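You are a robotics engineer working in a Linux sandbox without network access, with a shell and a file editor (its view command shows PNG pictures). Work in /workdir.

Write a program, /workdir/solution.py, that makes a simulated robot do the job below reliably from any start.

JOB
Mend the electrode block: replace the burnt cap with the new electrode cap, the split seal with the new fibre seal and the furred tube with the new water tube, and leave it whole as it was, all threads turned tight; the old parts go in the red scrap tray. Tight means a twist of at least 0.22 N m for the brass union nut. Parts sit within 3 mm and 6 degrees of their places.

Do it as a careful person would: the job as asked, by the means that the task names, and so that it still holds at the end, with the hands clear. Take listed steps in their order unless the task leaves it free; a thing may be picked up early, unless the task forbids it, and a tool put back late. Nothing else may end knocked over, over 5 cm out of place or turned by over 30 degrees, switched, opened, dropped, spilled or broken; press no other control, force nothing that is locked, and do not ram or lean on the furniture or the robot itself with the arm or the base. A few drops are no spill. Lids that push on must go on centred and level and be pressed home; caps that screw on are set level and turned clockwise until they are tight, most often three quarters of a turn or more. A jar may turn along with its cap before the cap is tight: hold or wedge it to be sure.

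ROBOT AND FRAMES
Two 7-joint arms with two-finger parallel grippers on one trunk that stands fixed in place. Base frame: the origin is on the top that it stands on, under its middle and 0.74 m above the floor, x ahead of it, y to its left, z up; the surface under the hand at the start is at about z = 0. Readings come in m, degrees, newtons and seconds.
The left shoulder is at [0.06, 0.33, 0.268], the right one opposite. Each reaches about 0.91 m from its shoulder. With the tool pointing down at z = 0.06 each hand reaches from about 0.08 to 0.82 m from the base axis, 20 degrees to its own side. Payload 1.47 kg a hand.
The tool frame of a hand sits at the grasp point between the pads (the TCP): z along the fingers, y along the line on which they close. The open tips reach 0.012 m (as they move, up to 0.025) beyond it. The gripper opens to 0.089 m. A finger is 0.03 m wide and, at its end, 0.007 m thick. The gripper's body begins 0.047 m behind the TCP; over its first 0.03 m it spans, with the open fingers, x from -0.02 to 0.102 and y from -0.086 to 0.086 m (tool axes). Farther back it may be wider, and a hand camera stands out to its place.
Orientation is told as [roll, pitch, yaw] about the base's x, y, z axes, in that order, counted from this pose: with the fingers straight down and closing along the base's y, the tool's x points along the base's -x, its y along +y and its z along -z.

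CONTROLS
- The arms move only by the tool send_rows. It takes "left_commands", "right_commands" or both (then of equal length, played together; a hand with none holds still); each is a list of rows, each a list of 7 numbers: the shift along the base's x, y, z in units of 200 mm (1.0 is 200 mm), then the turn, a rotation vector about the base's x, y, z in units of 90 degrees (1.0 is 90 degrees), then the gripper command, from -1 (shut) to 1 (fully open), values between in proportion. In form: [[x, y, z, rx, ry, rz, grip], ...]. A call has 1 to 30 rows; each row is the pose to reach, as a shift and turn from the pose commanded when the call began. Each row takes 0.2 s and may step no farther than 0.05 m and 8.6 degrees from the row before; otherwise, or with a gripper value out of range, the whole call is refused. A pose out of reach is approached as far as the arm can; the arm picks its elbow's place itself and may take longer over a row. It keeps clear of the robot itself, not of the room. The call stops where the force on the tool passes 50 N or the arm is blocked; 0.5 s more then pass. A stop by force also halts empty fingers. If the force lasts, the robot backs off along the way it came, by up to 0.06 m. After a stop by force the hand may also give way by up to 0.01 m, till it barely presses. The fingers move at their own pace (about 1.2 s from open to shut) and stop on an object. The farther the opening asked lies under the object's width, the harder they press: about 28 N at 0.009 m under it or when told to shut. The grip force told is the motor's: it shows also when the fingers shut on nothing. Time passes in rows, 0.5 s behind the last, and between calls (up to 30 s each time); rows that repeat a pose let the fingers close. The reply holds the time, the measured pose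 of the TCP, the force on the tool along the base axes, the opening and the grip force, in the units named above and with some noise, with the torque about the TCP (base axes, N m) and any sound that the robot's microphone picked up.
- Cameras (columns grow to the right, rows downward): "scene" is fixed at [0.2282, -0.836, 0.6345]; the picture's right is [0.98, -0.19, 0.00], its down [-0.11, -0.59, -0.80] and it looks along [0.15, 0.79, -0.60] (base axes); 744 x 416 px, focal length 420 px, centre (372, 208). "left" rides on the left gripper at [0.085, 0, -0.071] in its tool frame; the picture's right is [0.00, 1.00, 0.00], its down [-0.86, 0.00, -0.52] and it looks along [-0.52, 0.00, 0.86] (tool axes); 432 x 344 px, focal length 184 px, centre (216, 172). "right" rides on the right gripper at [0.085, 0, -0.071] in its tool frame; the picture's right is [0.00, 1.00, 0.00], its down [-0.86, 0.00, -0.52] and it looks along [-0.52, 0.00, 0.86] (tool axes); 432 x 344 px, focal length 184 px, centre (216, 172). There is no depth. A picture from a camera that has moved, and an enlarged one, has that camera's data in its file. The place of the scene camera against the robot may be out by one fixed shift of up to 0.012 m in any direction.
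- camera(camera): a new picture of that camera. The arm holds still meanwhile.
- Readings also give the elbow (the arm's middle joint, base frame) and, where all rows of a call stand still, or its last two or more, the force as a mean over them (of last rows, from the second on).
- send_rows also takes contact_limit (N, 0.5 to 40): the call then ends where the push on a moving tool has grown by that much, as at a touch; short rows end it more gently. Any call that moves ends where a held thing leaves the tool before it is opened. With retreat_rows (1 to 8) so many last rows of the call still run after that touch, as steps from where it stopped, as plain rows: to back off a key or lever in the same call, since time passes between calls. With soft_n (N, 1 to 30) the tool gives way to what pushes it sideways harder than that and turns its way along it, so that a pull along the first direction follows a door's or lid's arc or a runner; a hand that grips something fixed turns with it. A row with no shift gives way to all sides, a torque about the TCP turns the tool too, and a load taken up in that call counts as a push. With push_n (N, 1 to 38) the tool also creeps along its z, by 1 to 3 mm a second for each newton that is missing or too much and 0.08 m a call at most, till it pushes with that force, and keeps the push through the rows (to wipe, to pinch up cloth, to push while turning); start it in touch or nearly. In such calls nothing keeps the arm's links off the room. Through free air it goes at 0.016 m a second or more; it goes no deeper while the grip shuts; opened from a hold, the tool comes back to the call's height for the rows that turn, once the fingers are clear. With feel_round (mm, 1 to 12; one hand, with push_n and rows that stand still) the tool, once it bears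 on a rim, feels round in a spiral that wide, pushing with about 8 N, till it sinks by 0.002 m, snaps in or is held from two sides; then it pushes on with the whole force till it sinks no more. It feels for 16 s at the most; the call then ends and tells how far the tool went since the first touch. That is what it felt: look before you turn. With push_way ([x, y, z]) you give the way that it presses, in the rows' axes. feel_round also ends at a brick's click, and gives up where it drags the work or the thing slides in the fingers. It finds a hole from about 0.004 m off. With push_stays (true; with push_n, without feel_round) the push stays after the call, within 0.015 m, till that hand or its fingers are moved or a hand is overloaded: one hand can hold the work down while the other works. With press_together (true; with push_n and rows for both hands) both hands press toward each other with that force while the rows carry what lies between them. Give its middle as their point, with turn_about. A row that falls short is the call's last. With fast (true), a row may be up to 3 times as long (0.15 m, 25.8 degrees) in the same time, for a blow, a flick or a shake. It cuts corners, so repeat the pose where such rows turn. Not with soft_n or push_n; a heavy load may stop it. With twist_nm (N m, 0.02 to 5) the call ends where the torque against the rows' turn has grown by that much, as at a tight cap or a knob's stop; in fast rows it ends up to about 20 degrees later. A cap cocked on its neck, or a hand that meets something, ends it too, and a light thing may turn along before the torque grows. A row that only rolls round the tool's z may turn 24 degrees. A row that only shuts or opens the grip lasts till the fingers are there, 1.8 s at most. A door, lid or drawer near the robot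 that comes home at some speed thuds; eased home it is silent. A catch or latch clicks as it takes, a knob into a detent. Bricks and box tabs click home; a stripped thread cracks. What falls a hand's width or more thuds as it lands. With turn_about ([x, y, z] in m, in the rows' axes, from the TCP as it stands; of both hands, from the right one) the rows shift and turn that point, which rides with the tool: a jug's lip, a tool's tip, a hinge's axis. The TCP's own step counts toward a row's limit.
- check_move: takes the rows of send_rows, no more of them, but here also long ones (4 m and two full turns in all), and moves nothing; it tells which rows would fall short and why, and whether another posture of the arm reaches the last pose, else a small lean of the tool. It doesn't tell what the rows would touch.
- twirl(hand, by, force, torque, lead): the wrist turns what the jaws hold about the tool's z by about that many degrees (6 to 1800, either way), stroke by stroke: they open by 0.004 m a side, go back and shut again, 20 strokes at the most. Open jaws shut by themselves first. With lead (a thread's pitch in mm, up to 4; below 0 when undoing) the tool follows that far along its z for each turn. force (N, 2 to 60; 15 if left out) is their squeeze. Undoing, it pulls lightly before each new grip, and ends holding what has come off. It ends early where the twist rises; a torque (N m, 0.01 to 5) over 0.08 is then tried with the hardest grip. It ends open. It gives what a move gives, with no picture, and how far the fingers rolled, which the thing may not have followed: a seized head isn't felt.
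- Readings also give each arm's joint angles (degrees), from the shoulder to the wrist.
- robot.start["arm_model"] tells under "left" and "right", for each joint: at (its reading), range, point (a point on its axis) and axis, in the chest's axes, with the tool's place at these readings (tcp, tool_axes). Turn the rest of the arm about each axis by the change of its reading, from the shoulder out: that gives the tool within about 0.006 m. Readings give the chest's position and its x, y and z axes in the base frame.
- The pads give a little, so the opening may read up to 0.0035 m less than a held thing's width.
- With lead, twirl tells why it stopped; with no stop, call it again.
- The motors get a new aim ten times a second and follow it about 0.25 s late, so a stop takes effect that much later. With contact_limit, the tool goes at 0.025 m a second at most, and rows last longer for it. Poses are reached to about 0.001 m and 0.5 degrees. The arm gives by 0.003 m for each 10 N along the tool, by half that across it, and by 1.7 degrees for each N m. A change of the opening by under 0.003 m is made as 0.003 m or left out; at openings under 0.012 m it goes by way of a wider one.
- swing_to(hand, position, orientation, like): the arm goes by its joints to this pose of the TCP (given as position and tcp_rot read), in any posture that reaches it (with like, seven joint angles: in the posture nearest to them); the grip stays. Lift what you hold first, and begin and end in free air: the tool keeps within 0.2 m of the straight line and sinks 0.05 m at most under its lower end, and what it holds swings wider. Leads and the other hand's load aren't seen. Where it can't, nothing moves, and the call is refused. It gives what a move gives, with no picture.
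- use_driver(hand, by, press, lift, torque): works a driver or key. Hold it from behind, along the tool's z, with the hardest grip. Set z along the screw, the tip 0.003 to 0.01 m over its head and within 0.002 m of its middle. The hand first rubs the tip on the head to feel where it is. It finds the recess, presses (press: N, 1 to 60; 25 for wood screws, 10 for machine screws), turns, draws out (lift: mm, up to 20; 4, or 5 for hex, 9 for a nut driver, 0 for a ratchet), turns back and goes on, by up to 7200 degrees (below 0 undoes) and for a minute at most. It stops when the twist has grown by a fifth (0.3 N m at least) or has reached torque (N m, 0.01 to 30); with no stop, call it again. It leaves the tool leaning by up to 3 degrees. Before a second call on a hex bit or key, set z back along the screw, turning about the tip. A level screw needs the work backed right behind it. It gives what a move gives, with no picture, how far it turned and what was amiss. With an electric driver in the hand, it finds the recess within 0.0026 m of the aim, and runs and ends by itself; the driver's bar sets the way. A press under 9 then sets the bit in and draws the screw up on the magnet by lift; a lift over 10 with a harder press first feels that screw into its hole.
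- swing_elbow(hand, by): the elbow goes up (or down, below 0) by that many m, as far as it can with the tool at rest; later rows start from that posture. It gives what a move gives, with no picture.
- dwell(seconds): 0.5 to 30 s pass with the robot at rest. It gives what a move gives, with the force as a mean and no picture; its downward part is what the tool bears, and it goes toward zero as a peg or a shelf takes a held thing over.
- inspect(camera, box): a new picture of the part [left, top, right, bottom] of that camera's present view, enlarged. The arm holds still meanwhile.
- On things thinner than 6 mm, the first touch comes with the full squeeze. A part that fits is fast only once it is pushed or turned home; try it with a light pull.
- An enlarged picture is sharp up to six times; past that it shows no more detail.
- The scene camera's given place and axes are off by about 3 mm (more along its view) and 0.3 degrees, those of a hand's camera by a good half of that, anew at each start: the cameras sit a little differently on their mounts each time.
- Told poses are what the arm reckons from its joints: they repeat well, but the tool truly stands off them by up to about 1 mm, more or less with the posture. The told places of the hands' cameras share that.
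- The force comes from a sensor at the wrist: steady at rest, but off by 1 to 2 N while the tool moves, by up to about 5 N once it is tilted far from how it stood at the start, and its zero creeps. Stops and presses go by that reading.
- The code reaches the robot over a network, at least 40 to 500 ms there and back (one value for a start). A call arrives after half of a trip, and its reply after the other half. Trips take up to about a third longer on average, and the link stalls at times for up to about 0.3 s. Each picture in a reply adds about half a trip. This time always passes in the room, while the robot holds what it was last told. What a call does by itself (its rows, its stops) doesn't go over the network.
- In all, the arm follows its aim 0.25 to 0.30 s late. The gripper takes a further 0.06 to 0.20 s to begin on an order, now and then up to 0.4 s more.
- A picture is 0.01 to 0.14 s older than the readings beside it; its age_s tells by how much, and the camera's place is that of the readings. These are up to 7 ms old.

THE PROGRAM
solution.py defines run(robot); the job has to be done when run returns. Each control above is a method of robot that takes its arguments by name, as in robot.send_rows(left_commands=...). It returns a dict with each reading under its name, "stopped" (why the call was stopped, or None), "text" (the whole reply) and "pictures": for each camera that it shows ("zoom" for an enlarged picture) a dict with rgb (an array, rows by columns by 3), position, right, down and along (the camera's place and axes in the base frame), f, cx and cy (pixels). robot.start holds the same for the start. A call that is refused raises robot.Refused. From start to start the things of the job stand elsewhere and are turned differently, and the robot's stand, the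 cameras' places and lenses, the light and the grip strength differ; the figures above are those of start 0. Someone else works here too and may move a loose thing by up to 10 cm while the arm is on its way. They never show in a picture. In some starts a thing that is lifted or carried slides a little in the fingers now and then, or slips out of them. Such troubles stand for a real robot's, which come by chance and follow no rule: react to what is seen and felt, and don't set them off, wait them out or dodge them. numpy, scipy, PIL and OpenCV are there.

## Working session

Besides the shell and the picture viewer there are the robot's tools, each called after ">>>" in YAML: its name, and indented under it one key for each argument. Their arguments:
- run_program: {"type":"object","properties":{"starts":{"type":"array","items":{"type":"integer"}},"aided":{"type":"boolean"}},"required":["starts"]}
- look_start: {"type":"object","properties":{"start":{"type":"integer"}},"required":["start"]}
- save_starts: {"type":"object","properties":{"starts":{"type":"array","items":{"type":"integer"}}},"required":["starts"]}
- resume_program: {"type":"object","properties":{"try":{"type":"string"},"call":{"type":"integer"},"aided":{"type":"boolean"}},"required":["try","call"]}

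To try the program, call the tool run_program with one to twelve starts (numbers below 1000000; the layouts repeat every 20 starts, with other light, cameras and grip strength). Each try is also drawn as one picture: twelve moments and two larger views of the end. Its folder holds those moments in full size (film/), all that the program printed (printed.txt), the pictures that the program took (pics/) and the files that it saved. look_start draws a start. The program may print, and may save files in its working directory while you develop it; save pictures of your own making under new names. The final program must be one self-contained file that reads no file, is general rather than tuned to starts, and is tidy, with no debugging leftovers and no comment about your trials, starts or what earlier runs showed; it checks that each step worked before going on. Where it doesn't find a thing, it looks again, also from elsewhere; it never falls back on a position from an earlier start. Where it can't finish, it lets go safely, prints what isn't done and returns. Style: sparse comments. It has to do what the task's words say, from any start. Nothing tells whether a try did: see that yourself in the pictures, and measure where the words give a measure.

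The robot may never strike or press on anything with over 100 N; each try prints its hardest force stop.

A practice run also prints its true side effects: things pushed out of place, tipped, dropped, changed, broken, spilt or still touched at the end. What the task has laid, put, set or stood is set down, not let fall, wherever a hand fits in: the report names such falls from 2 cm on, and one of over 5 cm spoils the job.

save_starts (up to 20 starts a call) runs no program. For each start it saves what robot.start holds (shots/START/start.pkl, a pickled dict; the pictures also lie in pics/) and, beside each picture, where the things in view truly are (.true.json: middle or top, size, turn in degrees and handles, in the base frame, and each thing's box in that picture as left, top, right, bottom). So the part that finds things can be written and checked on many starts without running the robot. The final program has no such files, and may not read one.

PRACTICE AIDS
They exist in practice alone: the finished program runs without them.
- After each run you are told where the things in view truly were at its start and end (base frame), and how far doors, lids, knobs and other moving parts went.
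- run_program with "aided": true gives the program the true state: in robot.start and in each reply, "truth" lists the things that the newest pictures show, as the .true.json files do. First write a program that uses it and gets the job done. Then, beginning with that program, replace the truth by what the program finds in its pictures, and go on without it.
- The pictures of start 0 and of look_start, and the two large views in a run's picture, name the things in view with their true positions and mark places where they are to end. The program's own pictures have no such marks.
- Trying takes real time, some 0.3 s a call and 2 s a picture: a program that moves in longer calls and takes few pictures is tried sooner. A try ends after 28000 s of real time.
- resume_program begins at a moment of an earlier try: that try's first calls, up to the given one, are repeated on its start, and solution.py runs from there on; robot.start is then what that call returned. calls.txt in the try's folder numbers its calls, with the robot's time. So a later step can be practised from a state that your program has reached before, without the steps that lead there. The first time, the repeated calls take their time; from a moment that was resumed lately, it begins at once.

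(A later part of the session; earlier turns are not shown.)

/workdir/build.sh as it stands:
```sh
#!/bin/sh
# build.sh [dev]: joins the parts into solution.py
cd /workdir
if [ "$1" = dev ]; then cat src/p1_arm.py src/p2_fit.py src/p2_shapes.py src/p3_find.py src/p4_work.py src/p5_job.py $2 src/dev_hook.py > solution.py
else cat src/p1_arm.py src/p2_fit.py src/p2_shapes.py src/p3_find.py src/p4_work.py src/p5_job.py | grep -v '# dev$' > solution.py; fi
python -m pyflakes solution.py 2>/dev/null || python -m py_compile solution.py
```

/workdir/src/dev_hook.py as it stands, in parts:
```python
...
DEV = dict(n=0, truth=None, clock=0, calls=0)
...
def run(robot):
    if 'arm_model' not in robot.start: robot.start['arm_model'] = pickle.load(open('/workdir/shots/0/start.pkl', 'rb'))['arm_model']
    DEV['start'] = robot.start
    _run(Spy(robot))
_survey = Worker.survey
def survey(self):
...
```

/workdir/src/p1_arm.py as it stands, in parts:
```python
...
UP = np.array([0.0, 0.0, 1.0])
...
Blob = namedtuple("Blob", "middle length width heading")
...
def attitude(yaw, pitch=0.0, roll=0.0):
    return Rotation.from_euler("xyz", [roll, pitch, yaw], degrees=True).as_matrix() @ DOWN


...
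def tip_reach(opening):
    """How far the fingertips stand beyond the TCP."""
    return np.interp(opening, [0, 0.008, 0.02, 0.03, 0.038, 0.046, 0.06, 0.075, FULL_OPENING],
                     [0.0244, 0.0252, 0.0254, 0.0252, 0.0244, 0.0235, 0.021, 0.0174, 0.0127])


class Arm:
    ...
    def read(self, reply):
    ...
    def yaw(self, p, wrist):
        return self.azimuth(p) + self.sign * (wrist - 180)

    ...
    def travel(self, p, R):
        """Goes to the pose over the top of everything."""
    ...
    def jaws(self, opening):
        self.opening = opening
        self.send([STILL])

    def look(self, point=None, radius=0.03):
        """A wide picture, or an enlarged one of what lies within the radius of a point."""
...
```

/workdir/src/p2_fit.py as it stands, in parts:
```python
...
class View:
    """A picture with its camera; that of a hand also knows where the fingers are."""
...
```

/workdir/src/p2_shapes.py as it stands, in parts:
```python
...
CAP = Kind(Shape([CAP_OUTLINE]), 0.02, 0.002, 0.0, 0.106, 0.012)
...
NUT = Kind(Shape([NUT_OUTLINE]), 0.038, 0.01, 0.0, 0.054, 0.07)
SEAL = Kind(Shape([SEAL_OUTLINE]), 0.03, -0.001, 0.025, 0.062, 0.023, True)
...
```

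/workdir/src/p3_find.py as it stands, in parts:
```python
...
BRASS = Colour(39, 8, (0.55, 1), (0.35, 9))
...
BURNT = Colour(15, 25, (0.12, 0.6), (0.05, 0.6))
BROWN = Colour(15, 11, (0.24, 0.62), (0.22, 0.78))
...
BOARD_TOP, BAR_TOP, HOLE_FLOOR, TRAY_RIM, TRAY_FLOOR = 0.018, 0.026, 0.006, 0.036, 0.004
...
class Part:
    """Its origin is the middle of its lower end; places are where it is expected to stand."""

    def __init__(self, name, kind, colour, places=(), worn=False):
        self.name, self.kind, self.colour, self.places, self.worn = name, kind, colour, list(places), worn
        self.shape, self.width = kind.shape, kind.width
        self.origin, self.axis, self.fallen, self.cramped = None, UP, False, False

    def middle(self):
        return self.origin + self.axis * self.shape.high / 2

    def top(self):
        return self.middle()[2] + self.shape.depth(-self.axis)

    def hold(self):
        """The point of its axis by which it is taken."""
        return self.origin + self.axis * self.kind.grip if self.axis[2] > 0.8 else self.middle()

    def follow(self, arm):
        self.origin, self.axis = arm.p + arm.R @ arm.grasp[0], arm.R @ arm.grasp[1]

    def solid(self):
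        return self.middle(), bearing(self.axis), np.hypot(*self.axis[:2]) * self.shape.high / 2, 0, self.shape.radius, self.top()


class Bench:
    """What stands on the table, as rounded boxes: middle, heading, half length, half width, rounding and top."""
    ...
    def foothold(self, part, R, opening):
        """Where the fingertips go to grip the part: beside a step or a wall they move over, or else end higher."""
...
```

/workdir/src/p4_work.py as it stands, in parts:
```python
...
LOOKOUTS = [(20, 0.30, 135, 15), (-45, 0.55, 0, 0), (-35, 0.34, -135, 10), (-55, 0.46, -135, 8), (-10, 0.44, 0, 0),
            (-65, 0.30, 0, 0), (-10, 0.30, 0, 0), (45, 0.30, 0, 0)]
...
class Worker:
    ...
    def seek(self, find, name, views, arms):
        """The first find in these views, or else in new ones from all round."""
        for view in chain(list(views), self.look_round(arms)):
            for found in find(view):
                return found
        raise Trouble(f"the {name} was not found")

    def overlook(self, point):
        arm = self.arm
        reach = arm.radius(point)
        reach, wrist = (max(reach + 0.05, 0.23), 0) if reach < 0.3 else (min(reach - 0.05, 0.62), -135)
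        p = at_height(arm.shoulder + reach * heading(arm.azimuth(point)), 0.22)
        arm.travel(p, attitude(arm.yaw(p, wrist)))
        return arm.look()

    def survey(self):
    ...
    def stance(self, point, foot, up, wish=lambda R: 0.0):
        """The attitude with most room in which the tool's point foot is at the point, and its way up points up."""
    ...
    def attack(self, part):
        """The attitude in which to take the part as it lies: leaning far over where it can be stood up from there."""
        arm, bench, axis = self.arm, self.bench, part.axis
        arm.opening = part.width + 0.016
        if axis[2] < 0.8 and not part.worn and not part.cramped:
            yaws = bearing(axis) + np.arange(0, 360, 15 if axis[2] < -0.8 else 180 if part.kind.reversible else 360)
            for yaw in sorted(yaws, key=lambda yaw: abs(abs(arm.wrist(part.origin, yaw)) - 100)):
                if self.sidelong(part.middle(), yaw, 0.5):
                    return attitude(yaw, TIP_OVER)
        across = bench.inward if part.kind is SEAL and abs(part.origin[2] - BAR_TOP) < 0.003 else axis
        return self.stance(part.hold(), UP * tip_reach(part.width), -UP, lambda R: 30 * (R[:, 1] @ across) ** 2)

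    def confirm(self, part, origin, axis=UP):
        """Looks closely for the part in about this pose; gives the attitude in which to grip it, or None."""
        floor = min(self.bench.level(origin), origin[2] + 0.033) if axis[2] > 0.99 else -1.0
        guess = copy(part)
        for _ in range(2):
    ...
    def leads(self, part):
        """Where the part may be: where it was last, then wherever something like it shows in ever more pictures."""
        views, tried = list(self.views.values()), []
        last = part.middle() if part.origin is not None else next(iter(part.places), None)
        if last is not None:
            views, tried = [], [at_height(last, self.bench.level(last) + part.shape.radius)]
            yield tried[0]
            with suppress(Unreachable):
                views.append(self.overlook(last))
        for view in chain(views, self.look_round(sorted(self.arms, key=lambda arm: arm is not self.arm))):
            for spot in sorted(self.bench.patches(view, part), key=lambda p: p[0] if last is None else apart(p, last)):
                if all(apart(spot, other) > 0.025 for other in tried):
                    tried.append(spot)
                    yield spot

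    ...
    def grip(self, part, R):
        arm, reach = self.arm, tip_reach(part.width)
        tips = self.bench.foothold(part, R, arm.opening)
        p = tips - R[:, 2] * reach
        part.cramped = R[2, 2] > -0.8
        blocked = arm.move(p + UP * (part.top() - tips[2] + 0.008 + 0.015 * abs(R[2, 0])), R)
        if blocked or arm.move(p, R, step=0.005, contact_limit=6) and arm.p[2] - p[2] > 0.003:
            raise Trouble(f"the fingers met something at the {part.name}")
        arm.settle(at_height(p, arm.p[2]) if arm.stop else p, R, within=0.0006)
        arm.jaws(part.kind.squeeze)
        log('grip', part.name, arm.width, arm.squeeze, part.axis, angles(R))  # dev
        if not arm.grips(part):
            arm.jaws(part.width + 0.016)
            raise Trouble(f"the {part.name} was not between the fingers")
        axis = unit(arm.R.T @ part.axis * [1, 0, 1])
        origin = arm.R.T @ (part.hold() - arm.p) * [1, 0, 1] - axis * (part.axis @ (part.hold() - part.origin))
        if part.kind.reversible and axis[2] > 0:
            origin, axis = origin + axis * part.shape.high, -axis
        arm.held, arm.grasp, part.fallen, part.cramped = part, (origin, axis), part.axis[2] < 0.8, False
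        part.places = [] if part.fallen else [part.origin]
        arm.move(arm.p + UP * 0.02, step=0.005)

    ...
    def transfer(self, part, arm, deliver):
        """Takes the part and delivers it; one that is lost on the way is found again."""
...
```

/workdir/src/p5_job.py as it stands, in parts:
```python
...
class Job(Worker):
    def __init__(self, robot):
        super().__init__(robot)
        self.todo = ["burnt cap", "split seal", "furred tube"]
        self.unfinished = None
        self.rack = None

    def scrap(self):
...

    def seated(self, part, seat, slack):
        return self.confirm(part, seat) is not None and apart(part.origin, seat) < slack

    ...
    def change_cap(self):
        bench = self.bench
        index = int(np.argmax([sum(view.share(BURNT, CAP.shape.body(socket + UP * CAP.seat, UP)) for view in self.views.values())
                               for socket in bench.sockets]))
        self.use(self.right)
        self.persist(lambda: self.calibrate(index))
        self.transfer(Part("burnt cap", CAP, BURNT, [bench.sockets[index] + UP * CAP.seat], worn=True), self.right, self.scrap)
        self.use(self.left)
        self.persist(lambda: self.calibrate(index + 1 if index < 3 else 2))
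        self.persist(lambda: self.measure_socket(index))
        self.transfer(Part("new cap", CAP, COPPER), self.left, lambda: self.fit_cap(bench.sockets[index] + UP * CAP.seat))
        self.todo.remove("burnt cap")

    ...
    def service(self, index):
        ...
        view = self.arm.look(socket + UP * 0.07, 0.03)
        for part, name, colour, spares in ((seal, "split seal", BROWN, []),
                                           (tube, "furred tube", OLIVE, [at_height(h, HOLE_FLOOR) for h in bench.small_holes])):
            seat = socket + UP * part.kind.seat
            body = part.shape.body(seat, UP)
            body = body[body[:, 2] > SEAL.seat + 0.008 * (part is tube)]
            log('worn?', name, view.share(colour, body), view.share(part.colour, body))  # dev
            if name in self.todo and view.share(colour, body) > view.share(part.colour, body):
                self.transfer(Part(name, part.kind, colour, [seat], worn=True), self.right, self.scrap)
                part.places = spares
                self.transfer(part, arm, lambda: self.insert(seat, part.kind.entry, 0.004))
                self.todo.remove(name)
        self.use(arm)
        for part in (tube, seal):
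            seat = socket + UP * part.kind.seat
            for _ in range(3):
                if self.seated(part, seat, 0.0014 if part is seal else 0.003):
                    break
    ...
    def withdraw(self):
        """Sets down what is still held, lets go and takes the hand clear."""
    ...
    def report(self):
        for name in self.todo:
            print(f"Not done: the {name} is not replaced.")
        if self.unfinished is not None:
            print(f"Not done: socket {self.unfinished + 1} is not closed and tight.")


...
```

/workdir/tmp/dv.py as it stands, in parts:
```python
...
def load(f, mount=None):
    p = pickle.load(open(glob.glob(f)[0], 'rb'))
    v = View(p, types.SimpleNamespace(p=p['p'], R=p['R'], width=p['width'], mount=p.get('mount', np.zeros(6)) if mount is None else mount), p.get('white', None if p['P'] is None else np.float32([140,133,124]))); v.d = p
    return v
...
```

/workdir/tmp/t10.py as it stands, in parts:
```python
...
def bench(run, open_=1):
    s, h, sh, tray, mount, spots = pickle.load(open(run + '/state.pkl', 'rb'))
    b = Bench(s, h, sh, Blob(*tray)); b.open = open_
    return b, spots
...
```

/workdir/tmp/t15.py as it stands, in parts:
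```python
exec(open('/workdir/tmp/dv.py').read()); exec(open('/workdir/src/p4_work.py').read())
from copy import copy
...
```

```bash
cd /workdir && ls runs/035_start12/*.pkl | tail -22 | xargs -n1 basename | tr '\n' ' '; cat tmp/show.py; grep -n "recognise split\|locate" runs/035_start12/log.txt | tail -12 | cut -c1-200; cat tmp/t20.py; cat tmp/dv.py
```

```text
068_view_from.pkl 069_both_sides.pkl 070_both_sides.pkl 071_both_sides.pkl 072_both_sides.pkl 073_view_from.pkl 074_both_sides.pkl 075_both_sides.pkl 076_confirm.pkl 077_both_sides.pkl 078_both_sides.pkl 079_confirm.pkl 080_both_sides.pkl 081_both_sides.pkl 082_confirm.pkl 083_both_sides.pkl 084_both_sides.pkl 085_confirm.pkl 086_both_sides.pkl 087_both_sides.pkl 088_confirm.pkl bench.pkl import sys,pickle,cv2,numpy as np
out,cols,w=sys.argv[1],int(sys.argv[2]),int(sys.argv[3])
ims=[]
for f in sys.argv[4:]:
    i=pickle.load(open(f,'rb'))['rgb'][...,::-1].copy(); i=cv2.resize(i,(w,int(w*344/432)),interpolation=cv2.INTER_AREA)
    cv2.putText(i,f.split('/')[-1][:-4],(3,12),0,0.4,(0,255,0),1); ims.append(i)
while len(ims)%cols: ims.append(np.zeros_like(ims[0]))
cv2.imwrite(out,np.vstack([np.hstack(ims[k:k+cols]) for k in range(0,len(ims),cols)]))
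194:[542s c260 p70] recognise split seal [361.89  -5.79  51.13] None
203:[549s c264 p72] recognise split seal [466.68 276.52  72.91] None
212:[575s c276 p75] recognise split seal [ 309.35 -425.76    4.8 ] (array([ 307.26, -412.74,    3.12]), array([ 0.  , -0.02,  1.  ]), np.float64(0.8707738932441262))
213:[585s c279 p76] locate [ 307.74 -413.19    3.12] off [ 0.48 -0.45 -0.  ] q 0.76
224:[598s c287 p78] recognise split seal [ 307.74 -413.19   19.  ] (array([ 307.73, -413.31,    3.74]), array([ 0.02, -0.02,  1.  ]), np.float64(0.8361332163389992))
225:[607s c289 p79] locate [ 307.93 -413.05    3.55] off [ 0.2   0.26 -0.19] q 0.79
236:[620s c297 p81] recognise split seal [ 307.93 -413.05   19.  ] (array([ 307.71, -413.2 ,    3.78]), array([ 0.01, -0.02,  1.  ]), np.float64(0.8592728434707604))
237:[628s c299 p82] locate [ 307.84 -412.92    3.55] off [ 0.13  0.27 -0.24] q 0.77
248:[641s c307 p84] recognise split seal [ 307.84 -412.92   19.  ] (array([ 307.34, -412.7 ,    3.97]), array([ 0.  , -0.02,  1.  ]), np.float64(0.8584243070962383))
249:[650s c309 p85] locate [ 307.51 -412.63    3.7 ] off [ 0.17  0.06 -0.27] q 0.77
260:[663s c317 p87] recognise split seal [ 307.51 -412.63   19.  ] (array([ 307.37, -412.64,    3.51]), array([ 0.  , -0.01,  1.  ]), np.float64(0.8648268100076926))
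261:[672s c319 p88] locate [ 307.16 -412.5     3.42] off [-0.22  0.14 -0.1 ] q 0.78
import json,glob,pickle,time,types
for f in ('p1_arm','p2_fit','p2_shapes','p3_find','p4_work','p5_job'): exec(open(f'/workdir/src/{f}.py').read())
def log(*a): pass
np.set_printoptions(precision=3, suppress=True, linewidth=200)
def bench_of(n):
    seen={}
    for f in glob.glob(f'/workdir/shots/{n}/pics/*.true.json'):
        d=json.load(open(f))
        for t in (d if isinstance(d,list) else d.get('things', d)): seen[t['name']]=t
    c=np.array(seen['burnt cap']['centre'])*[1,1,0]
    sockets=c-np.outer(np.arange(4),[0,.07,0])
    t=seen['water tube']; X,Y=heading(t['yaw']),heading(t['yaw']+90)
    o=np.array(t['centre'])*[1,1,0]-.03*X-.03*Y+UP*.018
    holes=np.array([o+x*X+.09*Y for x in (-.09,-.03,.03,.09)])
    tr=seen['scrap tray']
    return Bench(sockets,holes,holes-.06*Y,Blob(np.array(tr['top']),.162,.122,tr['yaw']))
def job_of(n):
    st=pickle.load(open(f'/workdir/shots/{n}/start.pkl','rb'))
    j=Job(types.SimpleNamespace(start=st)); j.bench=bench_of(n); return j
if __name__=='__main__':
  for n in range(20):
    try: j=job_of(n)
    except KeyError as e: print(n,'missing',e); continue
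    out=[]
    for cur in (j.left,j.right):
        j.arm=cur; j.bench.loose=set()
        nut=Part('nut',NUT,BRASS); j.left.p=j.bench.sockets[1]
        nut.origin=min(j.bench.free_spots([j.left]),key=lambda s:apart(s,j.left.p)); j.bench.loose.add(nut)
        for k in range(2):
            t=time.time()
            try:
                spot,yaw=j.clearing(j.left); out.append(f'{cur.side[0]} {spot[:2]} yaw {yaw} w {j.left.wrist(spot,yaw):.0f} {time.time()-t:.1f}s'); cur.p=spot
            except Trouble as e: out.append(f'{cur.side[0]} NONE {time.time()-t:.1f}s')
    print(n,' | '.join(out))
import pickle, glob, types, sys
exec(open('/workdir/src/p1_arm.py').read()); exec(open('/workdir/src/p2_fit.py').read()); exec(open('/workdir/src/p2_shapes.py').read()); exec(open('/workdir/src/p3_find.py').read())
np.set_printoptions(precision=2, suppress=True, linewidth=160)
def load(f, mount=None):
    p = pickle.load(open(glob.glob(f)[0], 'rb'))
    v = View(p, types.SimpleNamespace(p=p['p'], R=p['R'], width=p['width'], mount=p.get('mount', np.zeros(6)) if mount is None else mount), p.get('white', None if p['P'] is None else np.float32([140,133,124]))); v.d = p
    return v
def draw(v, shape, o, a, k=2, pad=0.004):
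    P, N = shape.contour(o, a, v.eye); P = P[v.shows(P)]
    u = v.project(P)
    im = cv2.resize(v.rgb[..., ::-1], None, fx=k, fy=k, interpolation=cv2.INTER_CUBIC)
    im = np.clip(255 * (im / 255.) ** 0.7, 0, 255).astype(np.uint8)
    for x, y in (u + 0.5) * k - 0.5: cv2.circle(im, (int(round(x)), int(round(y))), 1 if k > 2 else 0, (0, 255, 0), -1)
    lo = np.maximum((u.min(0) - 12) * k, 0).astype(int); hi = ((u.max(0) + 12) * k).astype(int)
    return im[lo[1]:hi[1], lo[0]:hi[0]]
def sheet(ims, out='/workdir/tmp/a.png', W=1500):
    rows = [[]]
    for i in ims:
        if sum(j.shape[1] for j in rows[-1]) + i.shape[1] > W and rows[-1]: rows.append([])
        rows[-1].append(i)
    R = []
    for r in rows:
        H = max(i.shape[0] for i in r); r = np.hstack([np.pad(i, ((0, H - i.shape[0]), (0, 0), (0, 0))) for i in r])
        R.append(np.pad(r, ((0, 0), (0, max(0, W - r.shape[1])), (0, 0)))[:, :W])
    cv2.imwrite(out, np.vstack(R))
```

```bash
cd /workdir && r=runs/035_start12; python tmp/show.py tmp/a.png 4 380 $r/043_* $r/044_* $r/045_* $r/046_* $r/047_* $r/048_* $r/073_* $r/074_* $r/075_* $r/076_* $r/077_* $r/079_*; python -c "
import pickle;print(pickle.load(open('$r/bench.pkl','rb'))[3])"
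```

```text
(array([ 0.28769654, -0.34961757,  0.032     ]), np.float64(0.17908907041974523), np.float64(0.13375896320767858), 121.66735458374023)
```

View /workdir/tmp/a.png

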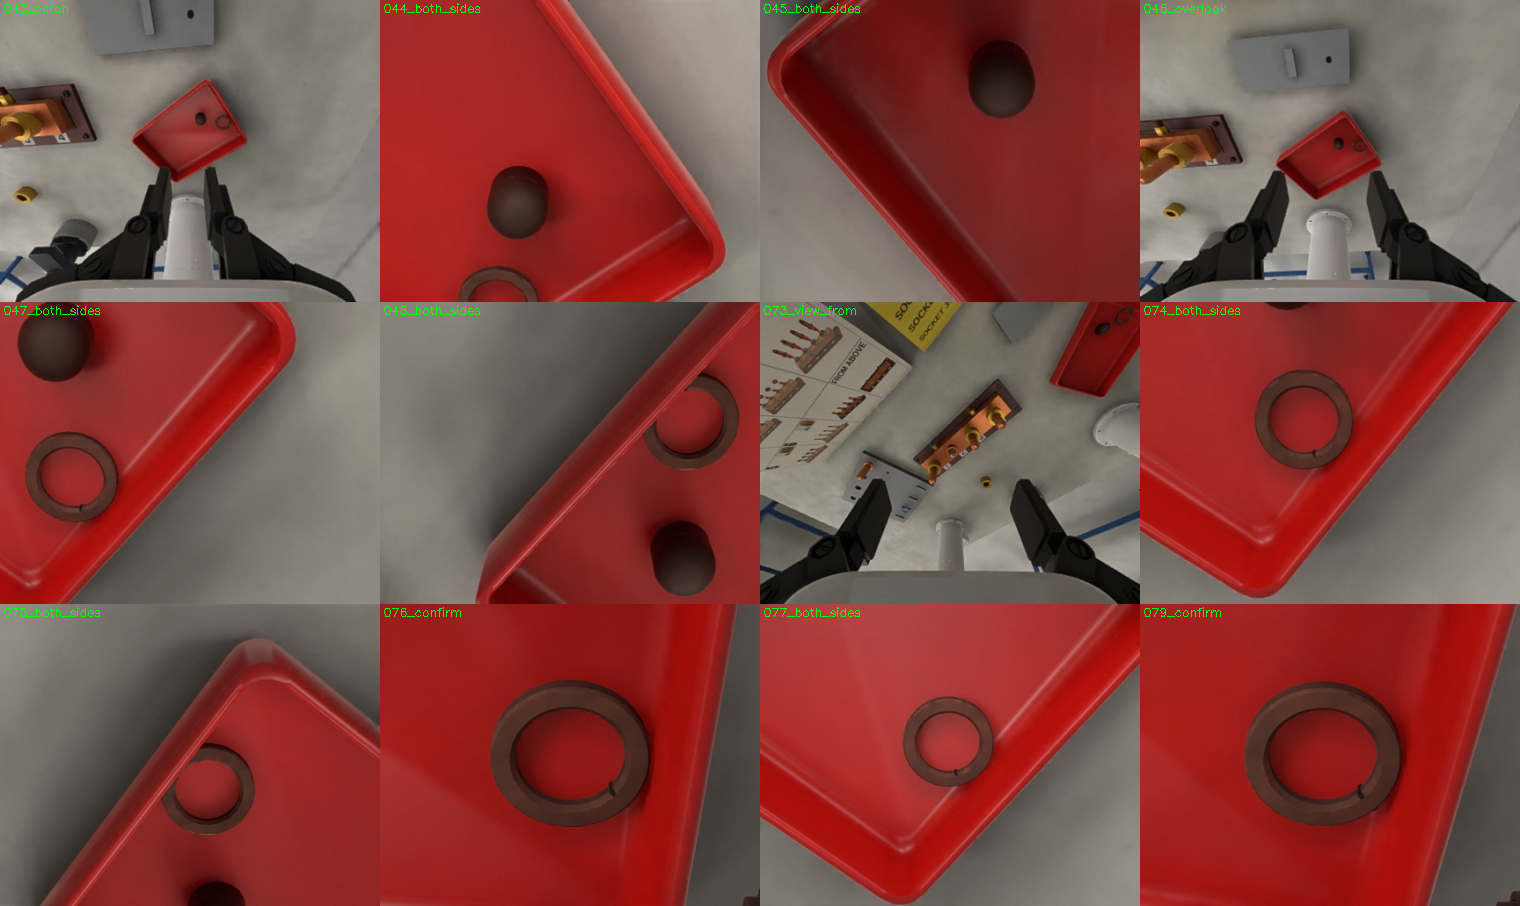

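```bash
cd /workdir && ls runs/035_start15 | grep -v pkl; grep -v hyp runs/035_start15/log.txt | grep -i "burnt\|split\|red\|furred\|heard" | cut -c1-230; cat runs/035_start15/printed.txt | cut -c1-200
```

```text
calls.txt
film
film.png
log.txt
moves.txt
pics
printed.txt
solution.py
[60s c25 p10]    colour burnt cap 1.0
[66s c28 p10] grip burnt cap 0.0199 27.5 [0. 0. 1.] [-25.24   0.     0.  ]
[68s c29 p10] send_rows ['heard: pop']
[76s c33 p11] send_rows ['heard: thud, thud']
[80s c35 p11] SLIP burnt cap [ 358.54 -575.94  152.34] 0.0 22.6
[89s c41 p14] recognise burnt cap [ 358.56 -576.     14.  ] None
[107s c48 p17] recognise burnt cap [ 273.8  -656.75   10.22] (array([ 272.56, -656.05,   19.94]), array([ 0.23,  0.12, -0.97]), np.float64(0.9396623099726329))
[116s c50 p18]    colour burnt cap 0.89
[116s c50 p18] NOTE take burnt cap [ 274.62 -655.32    9.41] [ 0.23  0.12 -0.97] [-151.49    0.      0.  ] -85 [-18.  -2. -38. 144.  -3.  38. -83.]
[122s c53 p18] grip burnt cap 0.0199 27.8 [ 0.23  0.12 -0.97] [-151.49    0.      0.  ]
[135s c59 p19] lower burnt cap True [ 0.44 -0.31 -0.01]
[135s c60 p20] red 1.0 [ 359.19 -575.67    4.  ]
[262s c121 p31] send_rows ['heard: snap']
[422s c194 p46] worn? split seal 0.8505050505050505 0.0
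[423s c196 p47]    colour split seal 0.86
[429s c199 p47] grip split seal 0.0288 13.4 [0. 0. 1.] [-44.13   0.     0.  ]
[439s c204 p48] send_rows ['heard: thud']
[444s c206 p48] SLIP split seal [ 367.64 -522.69  154.85] 0.0 22.7
[453s c212 p51] recognise split seal [ 367.63 -522.69   19.  ] (array([ 338.25, -515.61,    2.85]), array([-0.01, -0.01,  1.  ]), np.float64(0.9331499077525793))
[460s c214 p52]    colour split seal 0.94
[467s c218 p52] grip split seal 0.0292 15.2 [0. 0. 1.] [156.28   0.     0.  ]
[485s c225 p53] lower split seal True [-0.31  0.03 -1.23]
[485s c226 p54] red 0.6666666666666666 [ 381.09 -526.33    4.  ]
[530s c246 p57] send_rows ['heard: thud']
[591s c275 p65] worn? furred tube 0.0 0.9375
[860s c405 p81] worn? split seal 0.0 0.901010101010101
[860s c405 p81] worn? furred tube 0.8373983739837398 0.008130081300813009
[862s c407 p82]    colour furred tube 0.93
[868s c410 p82] grip furred tube 0.008 27.6 [0. 0. 1.] [-44.38   0.     0.  ]
[881s c416 p83] lower furred tube True [0.8  0.71 0.05]
[881s c417 p84] red 1.0 [ 328.48 -546.41    4.  ]
[80s c35 p11] SLIP burnt cap [ 358.54 -575.94  152.34] 0.0 22.6
Trying again: own drop of the burnt cap.
[116s c50 p18] NOTE take burnt cap [ 274.62 -655.32    9.41] [ 0.23  0.12 -0.97] [-151.49    0.      0.  ] -85 [-18.  -2. -38. 144.  -3.  38. -83.]
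[333s c149 p36] SLIP nut [ 348.18 -166.46  152.7 ] 0.0 20.5
Trying again: own drop of the nut.
[444s c206 p48] SLIP split seal [ 367.64 -522.69  154.85] 0.0 22.7
Trying again: own drop of the split seal.
[534s c248 p57] SLIP seal [ 368.95 -123.01  154.08] 0.0 20.8
Trying again: own drop of the seal.
The block is mended.
```

```bash
cd /workdir && grep -v hyp runs/035_start6/log.txt | grep -i "burnt\|split\|red\|furred\|heard" | cut -c1-230
```

```text
[45s c25 p10]    colour burnt cap 1.0
[53s c32 p10] grip burnt cap 0.0201 27.8 [0. 0. 1.] [1.61 0.   0.  ]
[55s c33 p10] send_rows ['heard: pop']
[68s c38 p11] lower burnt cap True [-0.08  0.23 -0.11]
[68s c39 p12] red 1.0 [ 250.4  -181.78    4.  ]
[129s c78 p22] send_rows ['heard: snap']
[191s c105 p27] send_rows ['heard: thud']
[253s c142 p34] worn? split seal 0.8494845360824742 0.0
[254s c144 p35]    colour split seal 0.9
[258s c147 p35] grip split seal 0.0288 9.4 [0. 0. 1.] [-47.   0.   0.]
[273s c153 p36] lower split seal True [ 0.21 -0.59  0.68]
[273s c154 p37] red 1.0 [ 263.35 -235.14    4.  ]
[303s c170 p40] send_rows ['heard: thud']
[341s c194 p45] worn? furred tube 0.0 0.865546218487395
[564s c311 p61] worn? split seal 0.00202020202020202 0.8161616161616162
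[564s c311 p61] worn? furred tube 0.7723577235772358 0.032520325203252036
[566s c313 p62]    colour furred tube 0.9
[570s c316 p62] grip furred tube 0.0075 27.9 [0. 0. 1.] [-31.32   0.     0.  ]
[579s c321 p63] send_rows ['heard: thud']
[582s c323 p63] SLIP furred tube [ 246.59 -186.44  153.  ] 0.0 22.8
[592s c330 p66] recognise furred tube [ 246.47 -186.35    8.  ] (array([ 266.52, -189.01,    3.43]), array([0., 0., 1.]), np.float64(0.9025540193869983))
[597s c333 p67]    colour furred tube 0.78
[602s c336 p67] grip furred tube 0.0075 27.7 [0. 0. 1.] [-10.66   0.     0.  ]
[618s c342 p68] lower furred tube True [-0.2   0.6  -0.49]
[618s c343 p69] red 1.0 [ 217.81 -209.79    4.  ]
```

```bash
cd /workdir && cat > solution.py <<'EOF'
def run(robot):
    robot.send_rows(right_commands=[[0, 0, 0, 0, 0, 0, 1]])
EOF
sed -n 185,190p runs/035_start12/calls.txt | cut -c1-160; cat src/dev_resume.py
```

```text
185 388.3 s send_rows
186 390.3 s send_rows
187 395.6 s send_rows
188 398.0 s dwell
189 398.3 s camera
190 399.9 s send_rows

import pickle
def resumed(robot):
    robot.start['arm_model'] = pickle.load(open('/workdir/shots/0/start.pkl', 'rb'))['arm_model']
    arms = Arm(robot, 'left'), Arm(robot, 'right')
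    for A in arms: A.opening = 0 if robot.start[A.side + '_grip_force'] > 15 else A.width
    return arms
def st(A, tag=''):
    print(tag, A.p, angles(A.R).round(1), 'F', A.force, 'T', A.torque, 'w', A.width, [l[:90] for l in A.text.split('\n') if not l.startswith(('left_', 'right_', 'chest', 'clock', 'left j', 'right j'))])
```

>>> resume_program:
  try: "035_start12"
  call: 188
  aided: true

```text
start 12: the program ran to its end; ended at 400 s after 1 calls; force stops 0; side effects: block split was dropped, not set down; picture: runs/036_start12/film.png
truly, at the start (base frame, m): electrode shank middle [0.35, 0.105, 0.081], turned -90.0 degrees; fibre seal middle [0.279, 0.351, 0.028], turned -78.0 degrees; electrode shank middle [0.35, 0.035, 0.081], turned -90.0 degrees; water tube middle [0.41, 0.316, 0.032], turned -78.0 degrees; electrode shank middle [0.35, -0.035, 0.081], turned -90.0 degrees; electrode shank middle [0.35, -0.105, 0.081], turned -90.0 degrees; brass union nut middle [0.35, 0.105, 0.065], turned -90.0 degrees; electrode cap middle [0.117, 0.207, 0.011], turned 13.0 degrees; brass union nut middle [0.35, 0.035, 0.065], turned -90.0 degrees; electrode cap middle [0.35, 0.035, 0.117], turned -90.0 degrees; brass union nut middle [0.35, -0.035, 0.065], turned -90.0 degrees; electrode cap middle [0.35, -0.035, 0.117], turned -90.0 degrees; brass union nut middle [0.35, -0.105, 0.065], turned -90.0 degrees; electrode cap middle [0.35, -0.105, 0.117], turned -90.0 degrees; burnt cap middle [0.35, 0.105, 0.117], turned -90.0 degrees; scrap tray top [0.289, -0.349, 0.004], turned -58.0 degrees
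truly, at the end (base frame, m): electrode shank middle [0.35, 0.105, 0.081], turned -90.0 degrees; fibre seal middle [0.279, 0.351, 0.028], turned -78.0 degrees; electrode shank middle [0.482, 0.27, 0.04], turned -79.0 degrees; water tube middle [0.41, 0.316, 0.032], turned -78.0 degrees; electrode shank middle [0.35, -0.035, 0.081], turned -90.0 degrees; electrode shank middle [0.35, -0.105, 0.081], turned -90.0 degrees; brass union nut middle [0.35, 0.105, 0.065], turned -90.0 degrees; brass union nut middle [0.161, 0.06, 0.011], turned 26.0 degrees; electrode cap middle [0.482, 0.27, 0.075], turned -79.0 degrees; brass union nut middle [0.35, -0.035, 0.065], turned -90.0 degrees; electrode cap middle [0.35, -0.035, 0.117], turned -90.0 degrees; brass union nut middle [0.35, -0.105, 0.065], turned -90.0 degrees; electrode cap middle [0.35, -0.105, 0.117], turned -90.0 degrees; burnt cap middle [0.321, -0.371, 0.015], turned 179.0 degrees; split seal middle [0.308, -0.413, 0.006], turned -95.0 degrees; scrap tray top [0.289, -0.349, 0.004], turned -58.0 degrees
```

```bash
cd /workdir && awk '$1>=113 && $1<=118' runs/035_start12/moves.txt | cut -c1-220; r=runs/035_start12; python tmp/show.py tmp/a.png 4 380 $r/029_* $r/030_* $r/031_* $r/034_*
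```

```text
113 239.3 l send<follow<travel<hover (12, ([ 15.6 ,  20.79, -61.87])) {} -> [305.7  56.9 115.6] [  0.2   0.1 -23. ] F [ 0.2 -0.3 -0.5] w 0.0541 0.2 j [  77  -10  -29  147   -8   42 -149] 
115 241.4 l send<follow<move<grip (2, ([ -0.82,  -0.5 , -33.4 ])) {} -> [305.   56.   83.1] [ -0.1   0.  -23. ] F [ 0.7 -0.2  0. ] w 0.0541 0.1 j [  77   -5  -30  149   -4   35 -152] 
116 242.9 l send<follow<move<grip (3, ([ -0.12,   0.4 , -12.3 ])) {'contact_limit': 6} -> [304.3  56.7  70.5] [ -0.2   0.  -23. ] F [ 0.5 -0.2  0.2] w 0.0541 0.1 j [  77   -3  -30  150   -2   33 -153] 
117 244.8 l send<jaws<grip<grip (1, ([0., 0., 0.])) {} -> [305.4  56.2  73.9] [ -0.3  -0.1 -23. ] F [0.9 0.5 8.2] w 0.0 22.3 j [  77   -3  -30  150   -3   33 -153] 
118 247.2 l send<jaws<grip<grip (1, ([0., 0., 0.])) {} -> [305.1  56.3  74.1] [ -0.2   0.  -23. ] F [ 0.6 -0.2 -0.2] w 0.0536 0.0 j [  77   -3  -29  149   -3   34 -153] 
```

View /workdir/tmp/a.png

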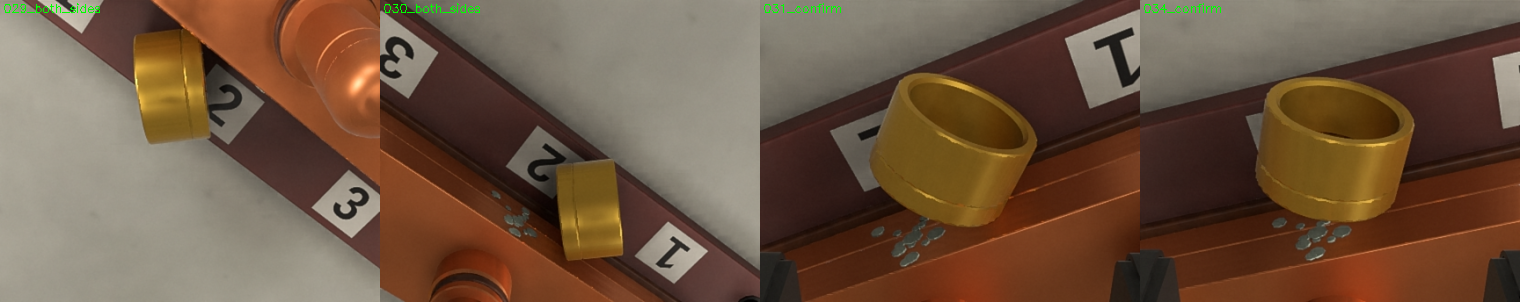

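```bash
cd /workdir && python - <<'EOF'
import re
p='src/p4_work.py'; s=open(p).read()
s=s.replace('''        across = bench.inward if part.kind is SEAL and abs(part.origin[2] - BAR_TOP) < 0.003 else axis
        return self.stance(part.hold(), UP * tip_reach(part.width), -UP, lambda R: 30 * (R[:, 1] @ across) ** 2)
''','''        across = bench.inward if part.kind is SEAL and abs(part.origin[2] - BAR_TOP) < 0.003 else axis

        def wish(R):
            return (30 * (R[:, 1] @ across) ** 2 + 500 * bench.foothold(part, R, arm.opening)[2]
                    + sum(5 * (R[:, 1] @ way) ** 16 for way in part.missed))
        return self.stance(part.hold(), UP * tip_reach(part.width), -UP, wish)
''')
s=s.replace('''        part.cramped = R[2, 2] > -0.8
''','''        part.missed.append(R[:, 1])
''')
s=s.replace("if axis[2] < 0.8 and not part.worn and not part.cramped:","if axis[2] < 0.8 and not part.worn and not part.missed:")
s=s.replace("arm.held, arm.grasp, part.fallen, part.cramped = part, (origin, axis), part.axis[2] < 0.8, False","arm.held, arm.grasp, part.fallen, part.missed = part, (origin, axis), part.axis[2] < 0.8, []")
s=s.replace('''    def overlook(self, point):
''','''    def overlook(self, point, radius=1.0):
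''').replace('''        arm.travel(p, attitude(arm.yaw(p, wrist)))
        return arm.look()
''','''        arm.travel(p, attitude(arm.yaw(p, wrist)))
        return arm.look(point, radius)
''').replace("views.append(self.overlook(last))","views.append(self.overlook(last, 0.12))")
open(p,'w').write(s)
p='src/p3_find.py'; s=open(p).read()
s=s.replace('''self.origin, self.axis, self.fallen, self.cramped = None, UP, False, False''','''self.origin, self.axis, self.fallen, self.missed = None, UP, False, []''')
s=s.replace('''"""Its origin is the middle of its lower end; places are where it is expected to stand."""''','''"""Origin is the middle of its lower end, places are where it may stand, missed the ways in which a grip failed."""''')
open(p,'w').write(s)
EOF
grep -n "overlook" src/p*.py; sed -n '/def look(self/,$p' src/p1_arm.py | head -5
```

```text
src/p4_work.py:55:    def overlook(self, point, radius=1.0):
src/p4_work.py:200:                views.append(self.overlook(last, 0.12))
src/p5_job.py:16:        bench.tray = self.seek(find_tray, "scrap tray", [self.overlook(bench.tray.middle)], [arm])
    def look(self, point=None, radius=0.03):
        """A wide picture, or an enlarged one of what lies within the radius of a point."""
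        if point is None:
            return View(self.robot.camera(camera=self.side)["pictures"][self.side], self, self.first_view.white)
        view = self.first_view
```

```bash
cd /workdir && python - <<'EOF'
p='src/p4_work.py'; s=open(p).read()
s=s.replace("def overlook(self, point, radius=1.0):","def overlook(self, point):")
s=s.replace('''        arm.travel(p, attitude(arm.yaw(p, wrist)))
        return arm.look(point, radius)

    def survey''','''        arm.travel(p, attitude(arm.yaw(p, wrist)))

    def survey''')
s=s.replace('''                views.append(self.overlook(last, 0.12))
''','''                self.overlook(last)
                views.append(self.arm.look(last, 0.12))
''')
open(p,'w').write(s)
p='src/p5_job.py'; s=open(p).read()
s=s.replace('''        bench.tray = self.seek(find_tray, "scrap tray", [self.overlook(bench.tray.middle)], [arm])
''','''        self.overlook(bench.tray.middle)
        bench.tray = self.seek(find_tray, "scrap tray", [arm.look()], [arm])
''')
s=s.replace('''    def seated(self''','''    def discard(self, name, kind, colour, seat):
        """Takes a worn part to the tray. If it is lost on the way, the mending goes on without it."""
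        part = Part(name, kind, colour, [seat], worn=True)
        try:
            self.transfer(part, self.right, self.scrap)
        except Trouble:
            if self.arm.held or part.places:
                raise
            self.lost.append(name)

    def seated(self''')
s=s.replace('''        self.transfer(Part("burnt cap", CAP, BURNT, [bench.sockets[index] + UP * CAP.seat], worn=True), self.right, self.scrap)
''','''        self.discard("burnt cap", CAP, BURNT, bench.sockets[index] + UP * CAP.seat)
''')
s=s.replace('''                self.transfer(Part(name, part.kind, colour, [seat], worn=True), self.right, self.scrap)
''','''                self.discard(name, part.kind, colour, seat)
''')
s=s.replace('''        self.unfinished = None
        self.rack = None
''','''        self.lost, self.unfinished, self.rack = [], None, None
''')
s=s.replace('''        if self.unfinished is not None:''','''        for name in self.lost:
            print(f"Not done: the {name} is not set down in the scrap tray.")
        if self.unfinished is not None:''')
open(p,'w').write(s)
EOF
cat > tmp/rs.py <<'EOF'

# resume helper: rebuilds the job's memory from an earlier try's folder
import glob, pickle, types
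def restore(robot, folder, call):
    job = Job(robot)
    s, h, sh, tray, _, _ = pickle.load(open(f'/workdir/runs/{folder}/bench.pkl', 'rb'))
    job.bench = Bench(s, h, sh, Blob(*tray))
    pics = [pickle.load(open(f, 'rb')) for f in sorted(glob.glob(f'/workdir/runs/{folder}/[0-9]*.pkl'))]
    pics = [p for p in pics if p['call'] <= call]
    for arm in job.arms:
        mine = [p for p in pics if p['side'] == arm.side]
        arm.first_view.white = mine[0]['white']; arm.mount = mine[-1]['mount']; arm.opening = 0 if arm.squeeze > 15 else arm.width
    for key, p in zip(product(job.arms, LOOKOUTS[:3]), pics):
        job.views[key] = View(p, types.SimpleNamespace(p=p['p'], R=p['R'], width=p['width'], mount=p['mount']), p['white'])
    return job
def placed(job, name, kind, colour, origin, axis=UP):
    part = Part(name, kind, colour, [np.array(origin)]); part.origin, part.axis = np.array(origin), np.array(axis); job.bench.loose.add(part); return part
EOF
cat > tmp/e7.py <<'EOF'

def run(robot):
    job = restore(robot, '035_start12', 188); job.arm = job.right
    placed(job, 'cap', CAP, BURNT, [.321, -.371, .004]); placed(job, 'nut', NUT, BRASS, [.161, .06, 0])
    part = Part('split seal', SEAL, BROWN, [], worn=True); part.origin = np.array([.338, -.353, .195])
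    job.arm.jaws(0.042)
    job.transfer(part, job.right, job.scrap)
    job.withdraw()
EOF
cat tmp/rs.py tmp/e7.py > tmp/x.py && ./build.sh dev tmp/x.py
```

```text
(no output)
```

>>> resume_program:
  try: "035_start12"
  call: 188
  aided: true

```text
start 12: the program crashed; ended at 398 s after 0 calls; force stops 0; side effects: block split was dropped, not set down; picture: runs/037_start12/film.png
truly, at the start (base frame, m): electrode shank middle [0.35, 0.105, 0.081], turned -90.0 degrees; fibre seal middle [0.279, 0.351, 0.028], turned -78.0 degrees; electrode shank middle [0.35, 0.035, 0.081], turned -90.0 degrees; water tube middle [0.41, 0.316, 0.032], turned -78.0 degrees; electrode shank middle [0.35, -0.035, 0.081], turned -90.0 degrees; electrode shank middle [0.35, -0.105, 0.081], turned -90.0 degrees; brass union nut middle [0.35, 0.105, 0.065], turned -90.0 degrees; electrode cap middle [0.117, 0.207, 0.011], turned 13.0 degrees; brass union nut middle [0.35, 0.035, 0.065], turned -90.0 degrees; electrode cap middle [0.35, 0.035, 0.117], turned -90.0 degrees; brass union nut middle [0.35, -0.035, 0.065], turned -90.0 degrees; electrode cap middle [0.35, -0.035, 0.117], turned -90.0 degrees; brass union nut middle [0.35, -0.105, 0.065], turned -90.0 degrees; electrode cap middle [0.35, -0.105, 0.117], turned -90.0 degrees; burnt cap middle [0.35, 0.105, 0.117], turned -90.0 degrees; scrap tray top [0.289, -0.349, 0.004], turned -58.0 degrees
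truly, at the end (base frame, m): electrode shank middle [0.482, 0.27, 0.04], turned -79.0 degrees; water tube middle [0.41, 0.316, 0.032], turned -78.0 degrees; electrode shank middle [0.35, -0.105, 0.081], turned -90.0 degrees; brass union nut middle [0.161, 0.06, 0.011], turned 26.0 degrees; electrode cap middle [0.482, 0.27, 0.075], turned -79.0 degrees; brass union nut middle [0.35, -0.105, 0.065], turned -90.0 degrees; burnt cap middle [0.321, -0.371, 0.015], turned 179.0 degrees; split seal middle [0.308, -0.413, 0.006], turned -95.0 degrees; scrap tray top [0.289, -0.349, 0.004], turned -58.0 degrees; red scrap tray middle [0.289, -0.349, 0.018], turned -58.0 degrees; grey parts board middle [0.465, -0.31, 0.013], turned -90.0 degrees; service card middle [0.619, -0.2, 0.076], turned -90.0 degrees
Traceback (most recent call last):
  File "solution.py", line 1509, in run
    _run(Spy(robot))
    ~~~~^^^^^^^^^^^^
  File "solution.py", line 1462, in run
    job = restore(robot, '035_start12', 188); job.arm = job.right
  File "solution.py", line 1447, in restore
    job = Job(robot)
  File "solution.py", line 1211, in __init__
    super().__init__(robot)
    ~~~~~~~~~~~~~~~~^^^^^^^
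  File "solution.py", line 851, in __init__
    self.arms = self.left, self.right = Arm(robot, "left"), Arm(robot, "right")
                                        ~~~^^^^^^^^^^^^^^^
  File "solution.py", line 95, in __init__
    self.first_view = View(robot.start["pictures"][side], self)
                           ~~~~~~~~~~~~~~~~~~~~~~~^^^^^^
KeyError: 'left'
```

```bash
cd /workdir && python - <<'EOF'
p='tmp/rs.py'; s=open(p).read()
s=s.replace("    job = Job(robot)\n","""    n = int(folder.split('start')[1]); f = f'/workdir/runs/{folder}/start.pickle'
    job = Job(types.SimpleNamespace(start=pickle.load(open(f if glob.glob(f) else f'/workdir/shots/{n % 20}/start.pkl', 'rb'))))
    for arm in job.arms: arm.robot = robot; arm.read(robot.start)
""")
open(p,'w').write(s)
p='src/dev_hook.py'; s=open(p).read()
s=s.replace("    DEV['start'] = robot.start\n","    DEV['start'] = robot.start\n    pickle.dump(dict(robot.start), open('start.pickle', 'wb'))\n")
open(p,'w').write(s)
EOF
cat tmp/rs.py tmp/e7.py > tmp/x.py && ./build.sh dev tmp/x.py
```

```text
(no output)
```

>>> resume_program:
  try: "035_start12"
  call: 188
  aided: true

```text
start 12: the program crashed; ended at 558 s after 70 calls; force stops 1, the hardest at 50 N; side effects: scrap tray is still touched; block split was dropped, not set down; picture: runs/038_start12/film.png
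truly, at the start (base frame, m): electrode shank middle [0.35, 0.105, 0.081], turned -90.0 degrees; fibre seal middle [0.279, 0.351, 0.028], turned -78.0 degrees; electrode shank middle [0.35, 0.035, 0.081], turned -90.0 degrees; water tube middle [0.41, 0.316, 0.032], turned -78.0 degrees; electrode shank middle [0.35, -0.035, 0.081], turned -90.0 degrees; electrode shank middle [0.35, -0.105, 0.081], turned -90.0 degrees; brass union nut middle [0.35, 0.105, 0.065], turned -90.0 degrees; electrode cap middle [0.117, 0.207, 0.011], turned 13.0 degrees; brass union nut middle [0.35, 0.035, 0.065], turned -90.0 degrees; electrode cap middle [0.35, 0.035, 0.117], turned -90.0 degrees; brass union nut middle [0.35, -0.035, 0.065], turned -90.0 degrees; electrode cap middle [0.35, -0.035, 0.117], turned -90.0 degrees; brass union nut middle [0.35, -0.105, 0.065], turned -90.0 degrees; electrode cap middle [0.35, -0.105, 0.117], turned -90.0 degrees; burnt cap middle [0.35, 0.105, 0.117], turned -90.0 degrees; scrap tray top [0.289, -0.349, 0.004], turned -58.0 degrees
truly, at the end (base frame, m): electrode shank middle [0.482, 0.27, 0.04], turned -79.0 degrees; water tube middle [0.41, 0.316, 0.032], turned -78.0 degrees; brass union nut middle [0.161, 0.06, 0.011], turned 26.0 degrees; electrode cap middle [0.482, 0.27, 0.075], turned -79.0 degrees; split seal middle [0.256, -0.377, 0.006], turned -104.0 degrees; red scrap tray middle [0.238, -0.31, 0.018], turned -61.0 degrees; grey parts board middle [0.465, -0.31, 0.013], turned -90.0 degrees; service card middle [0.619, -0.2, 0.076], turned -90.0 degrees
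Trying again: the fingers met something at the split seal.
Trying again: the split seal was not between the fingers.
[491s c38 p11] SLIP split seal [ 282.23 -399.17   22.95] 0.026 0.0
Trying again: the split seal slipped.
Trying again: the split seal was not between the fingers.
Trying again: the fingers met something at the split seal.
Traceback (most recent call last):
  File "solution.py", line 1512, in run
    _run(Spy(robot))
    ~~~~^^^^^^^^^^^^
  File "solution.py", line 1468, in run
    job.transfer(part, job.right, job.scrap)
    ~~~~~~~~~~~~^^^^^^^^^^^^^^^^^^^^^^^^^^^^
  File "solution.py", line 1203, in transfer
    self.persist(attempt, 6)
    ~~~~~~~~~~~~^^^^^^^^^^^^
  File "solution.py", line 1175, in persist
    return step()
  File "solution.py", line 1198, in attempt
    self.fetch(part, arm)
    ~~~~~~~~~~^^^^^^^^^^^
  File "solution.py", line 1066, in fetch
    self.grip(part, self.find(part, arm))
    ~~~~~~~~~^^^^^^^^^^^^^^^^^^^^^^^^^^^^
  File "solution.py", line 1278, in grip
    super().grip(part, R)
    ~~~~~~~~~~~~^^^^^^^^^
  File "solution.py", line 1081, in grip
    raise Trouble(f"the fingers met something at the {part.name}")
<run_path>.Trouble: the fingers met something at the split seal
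```

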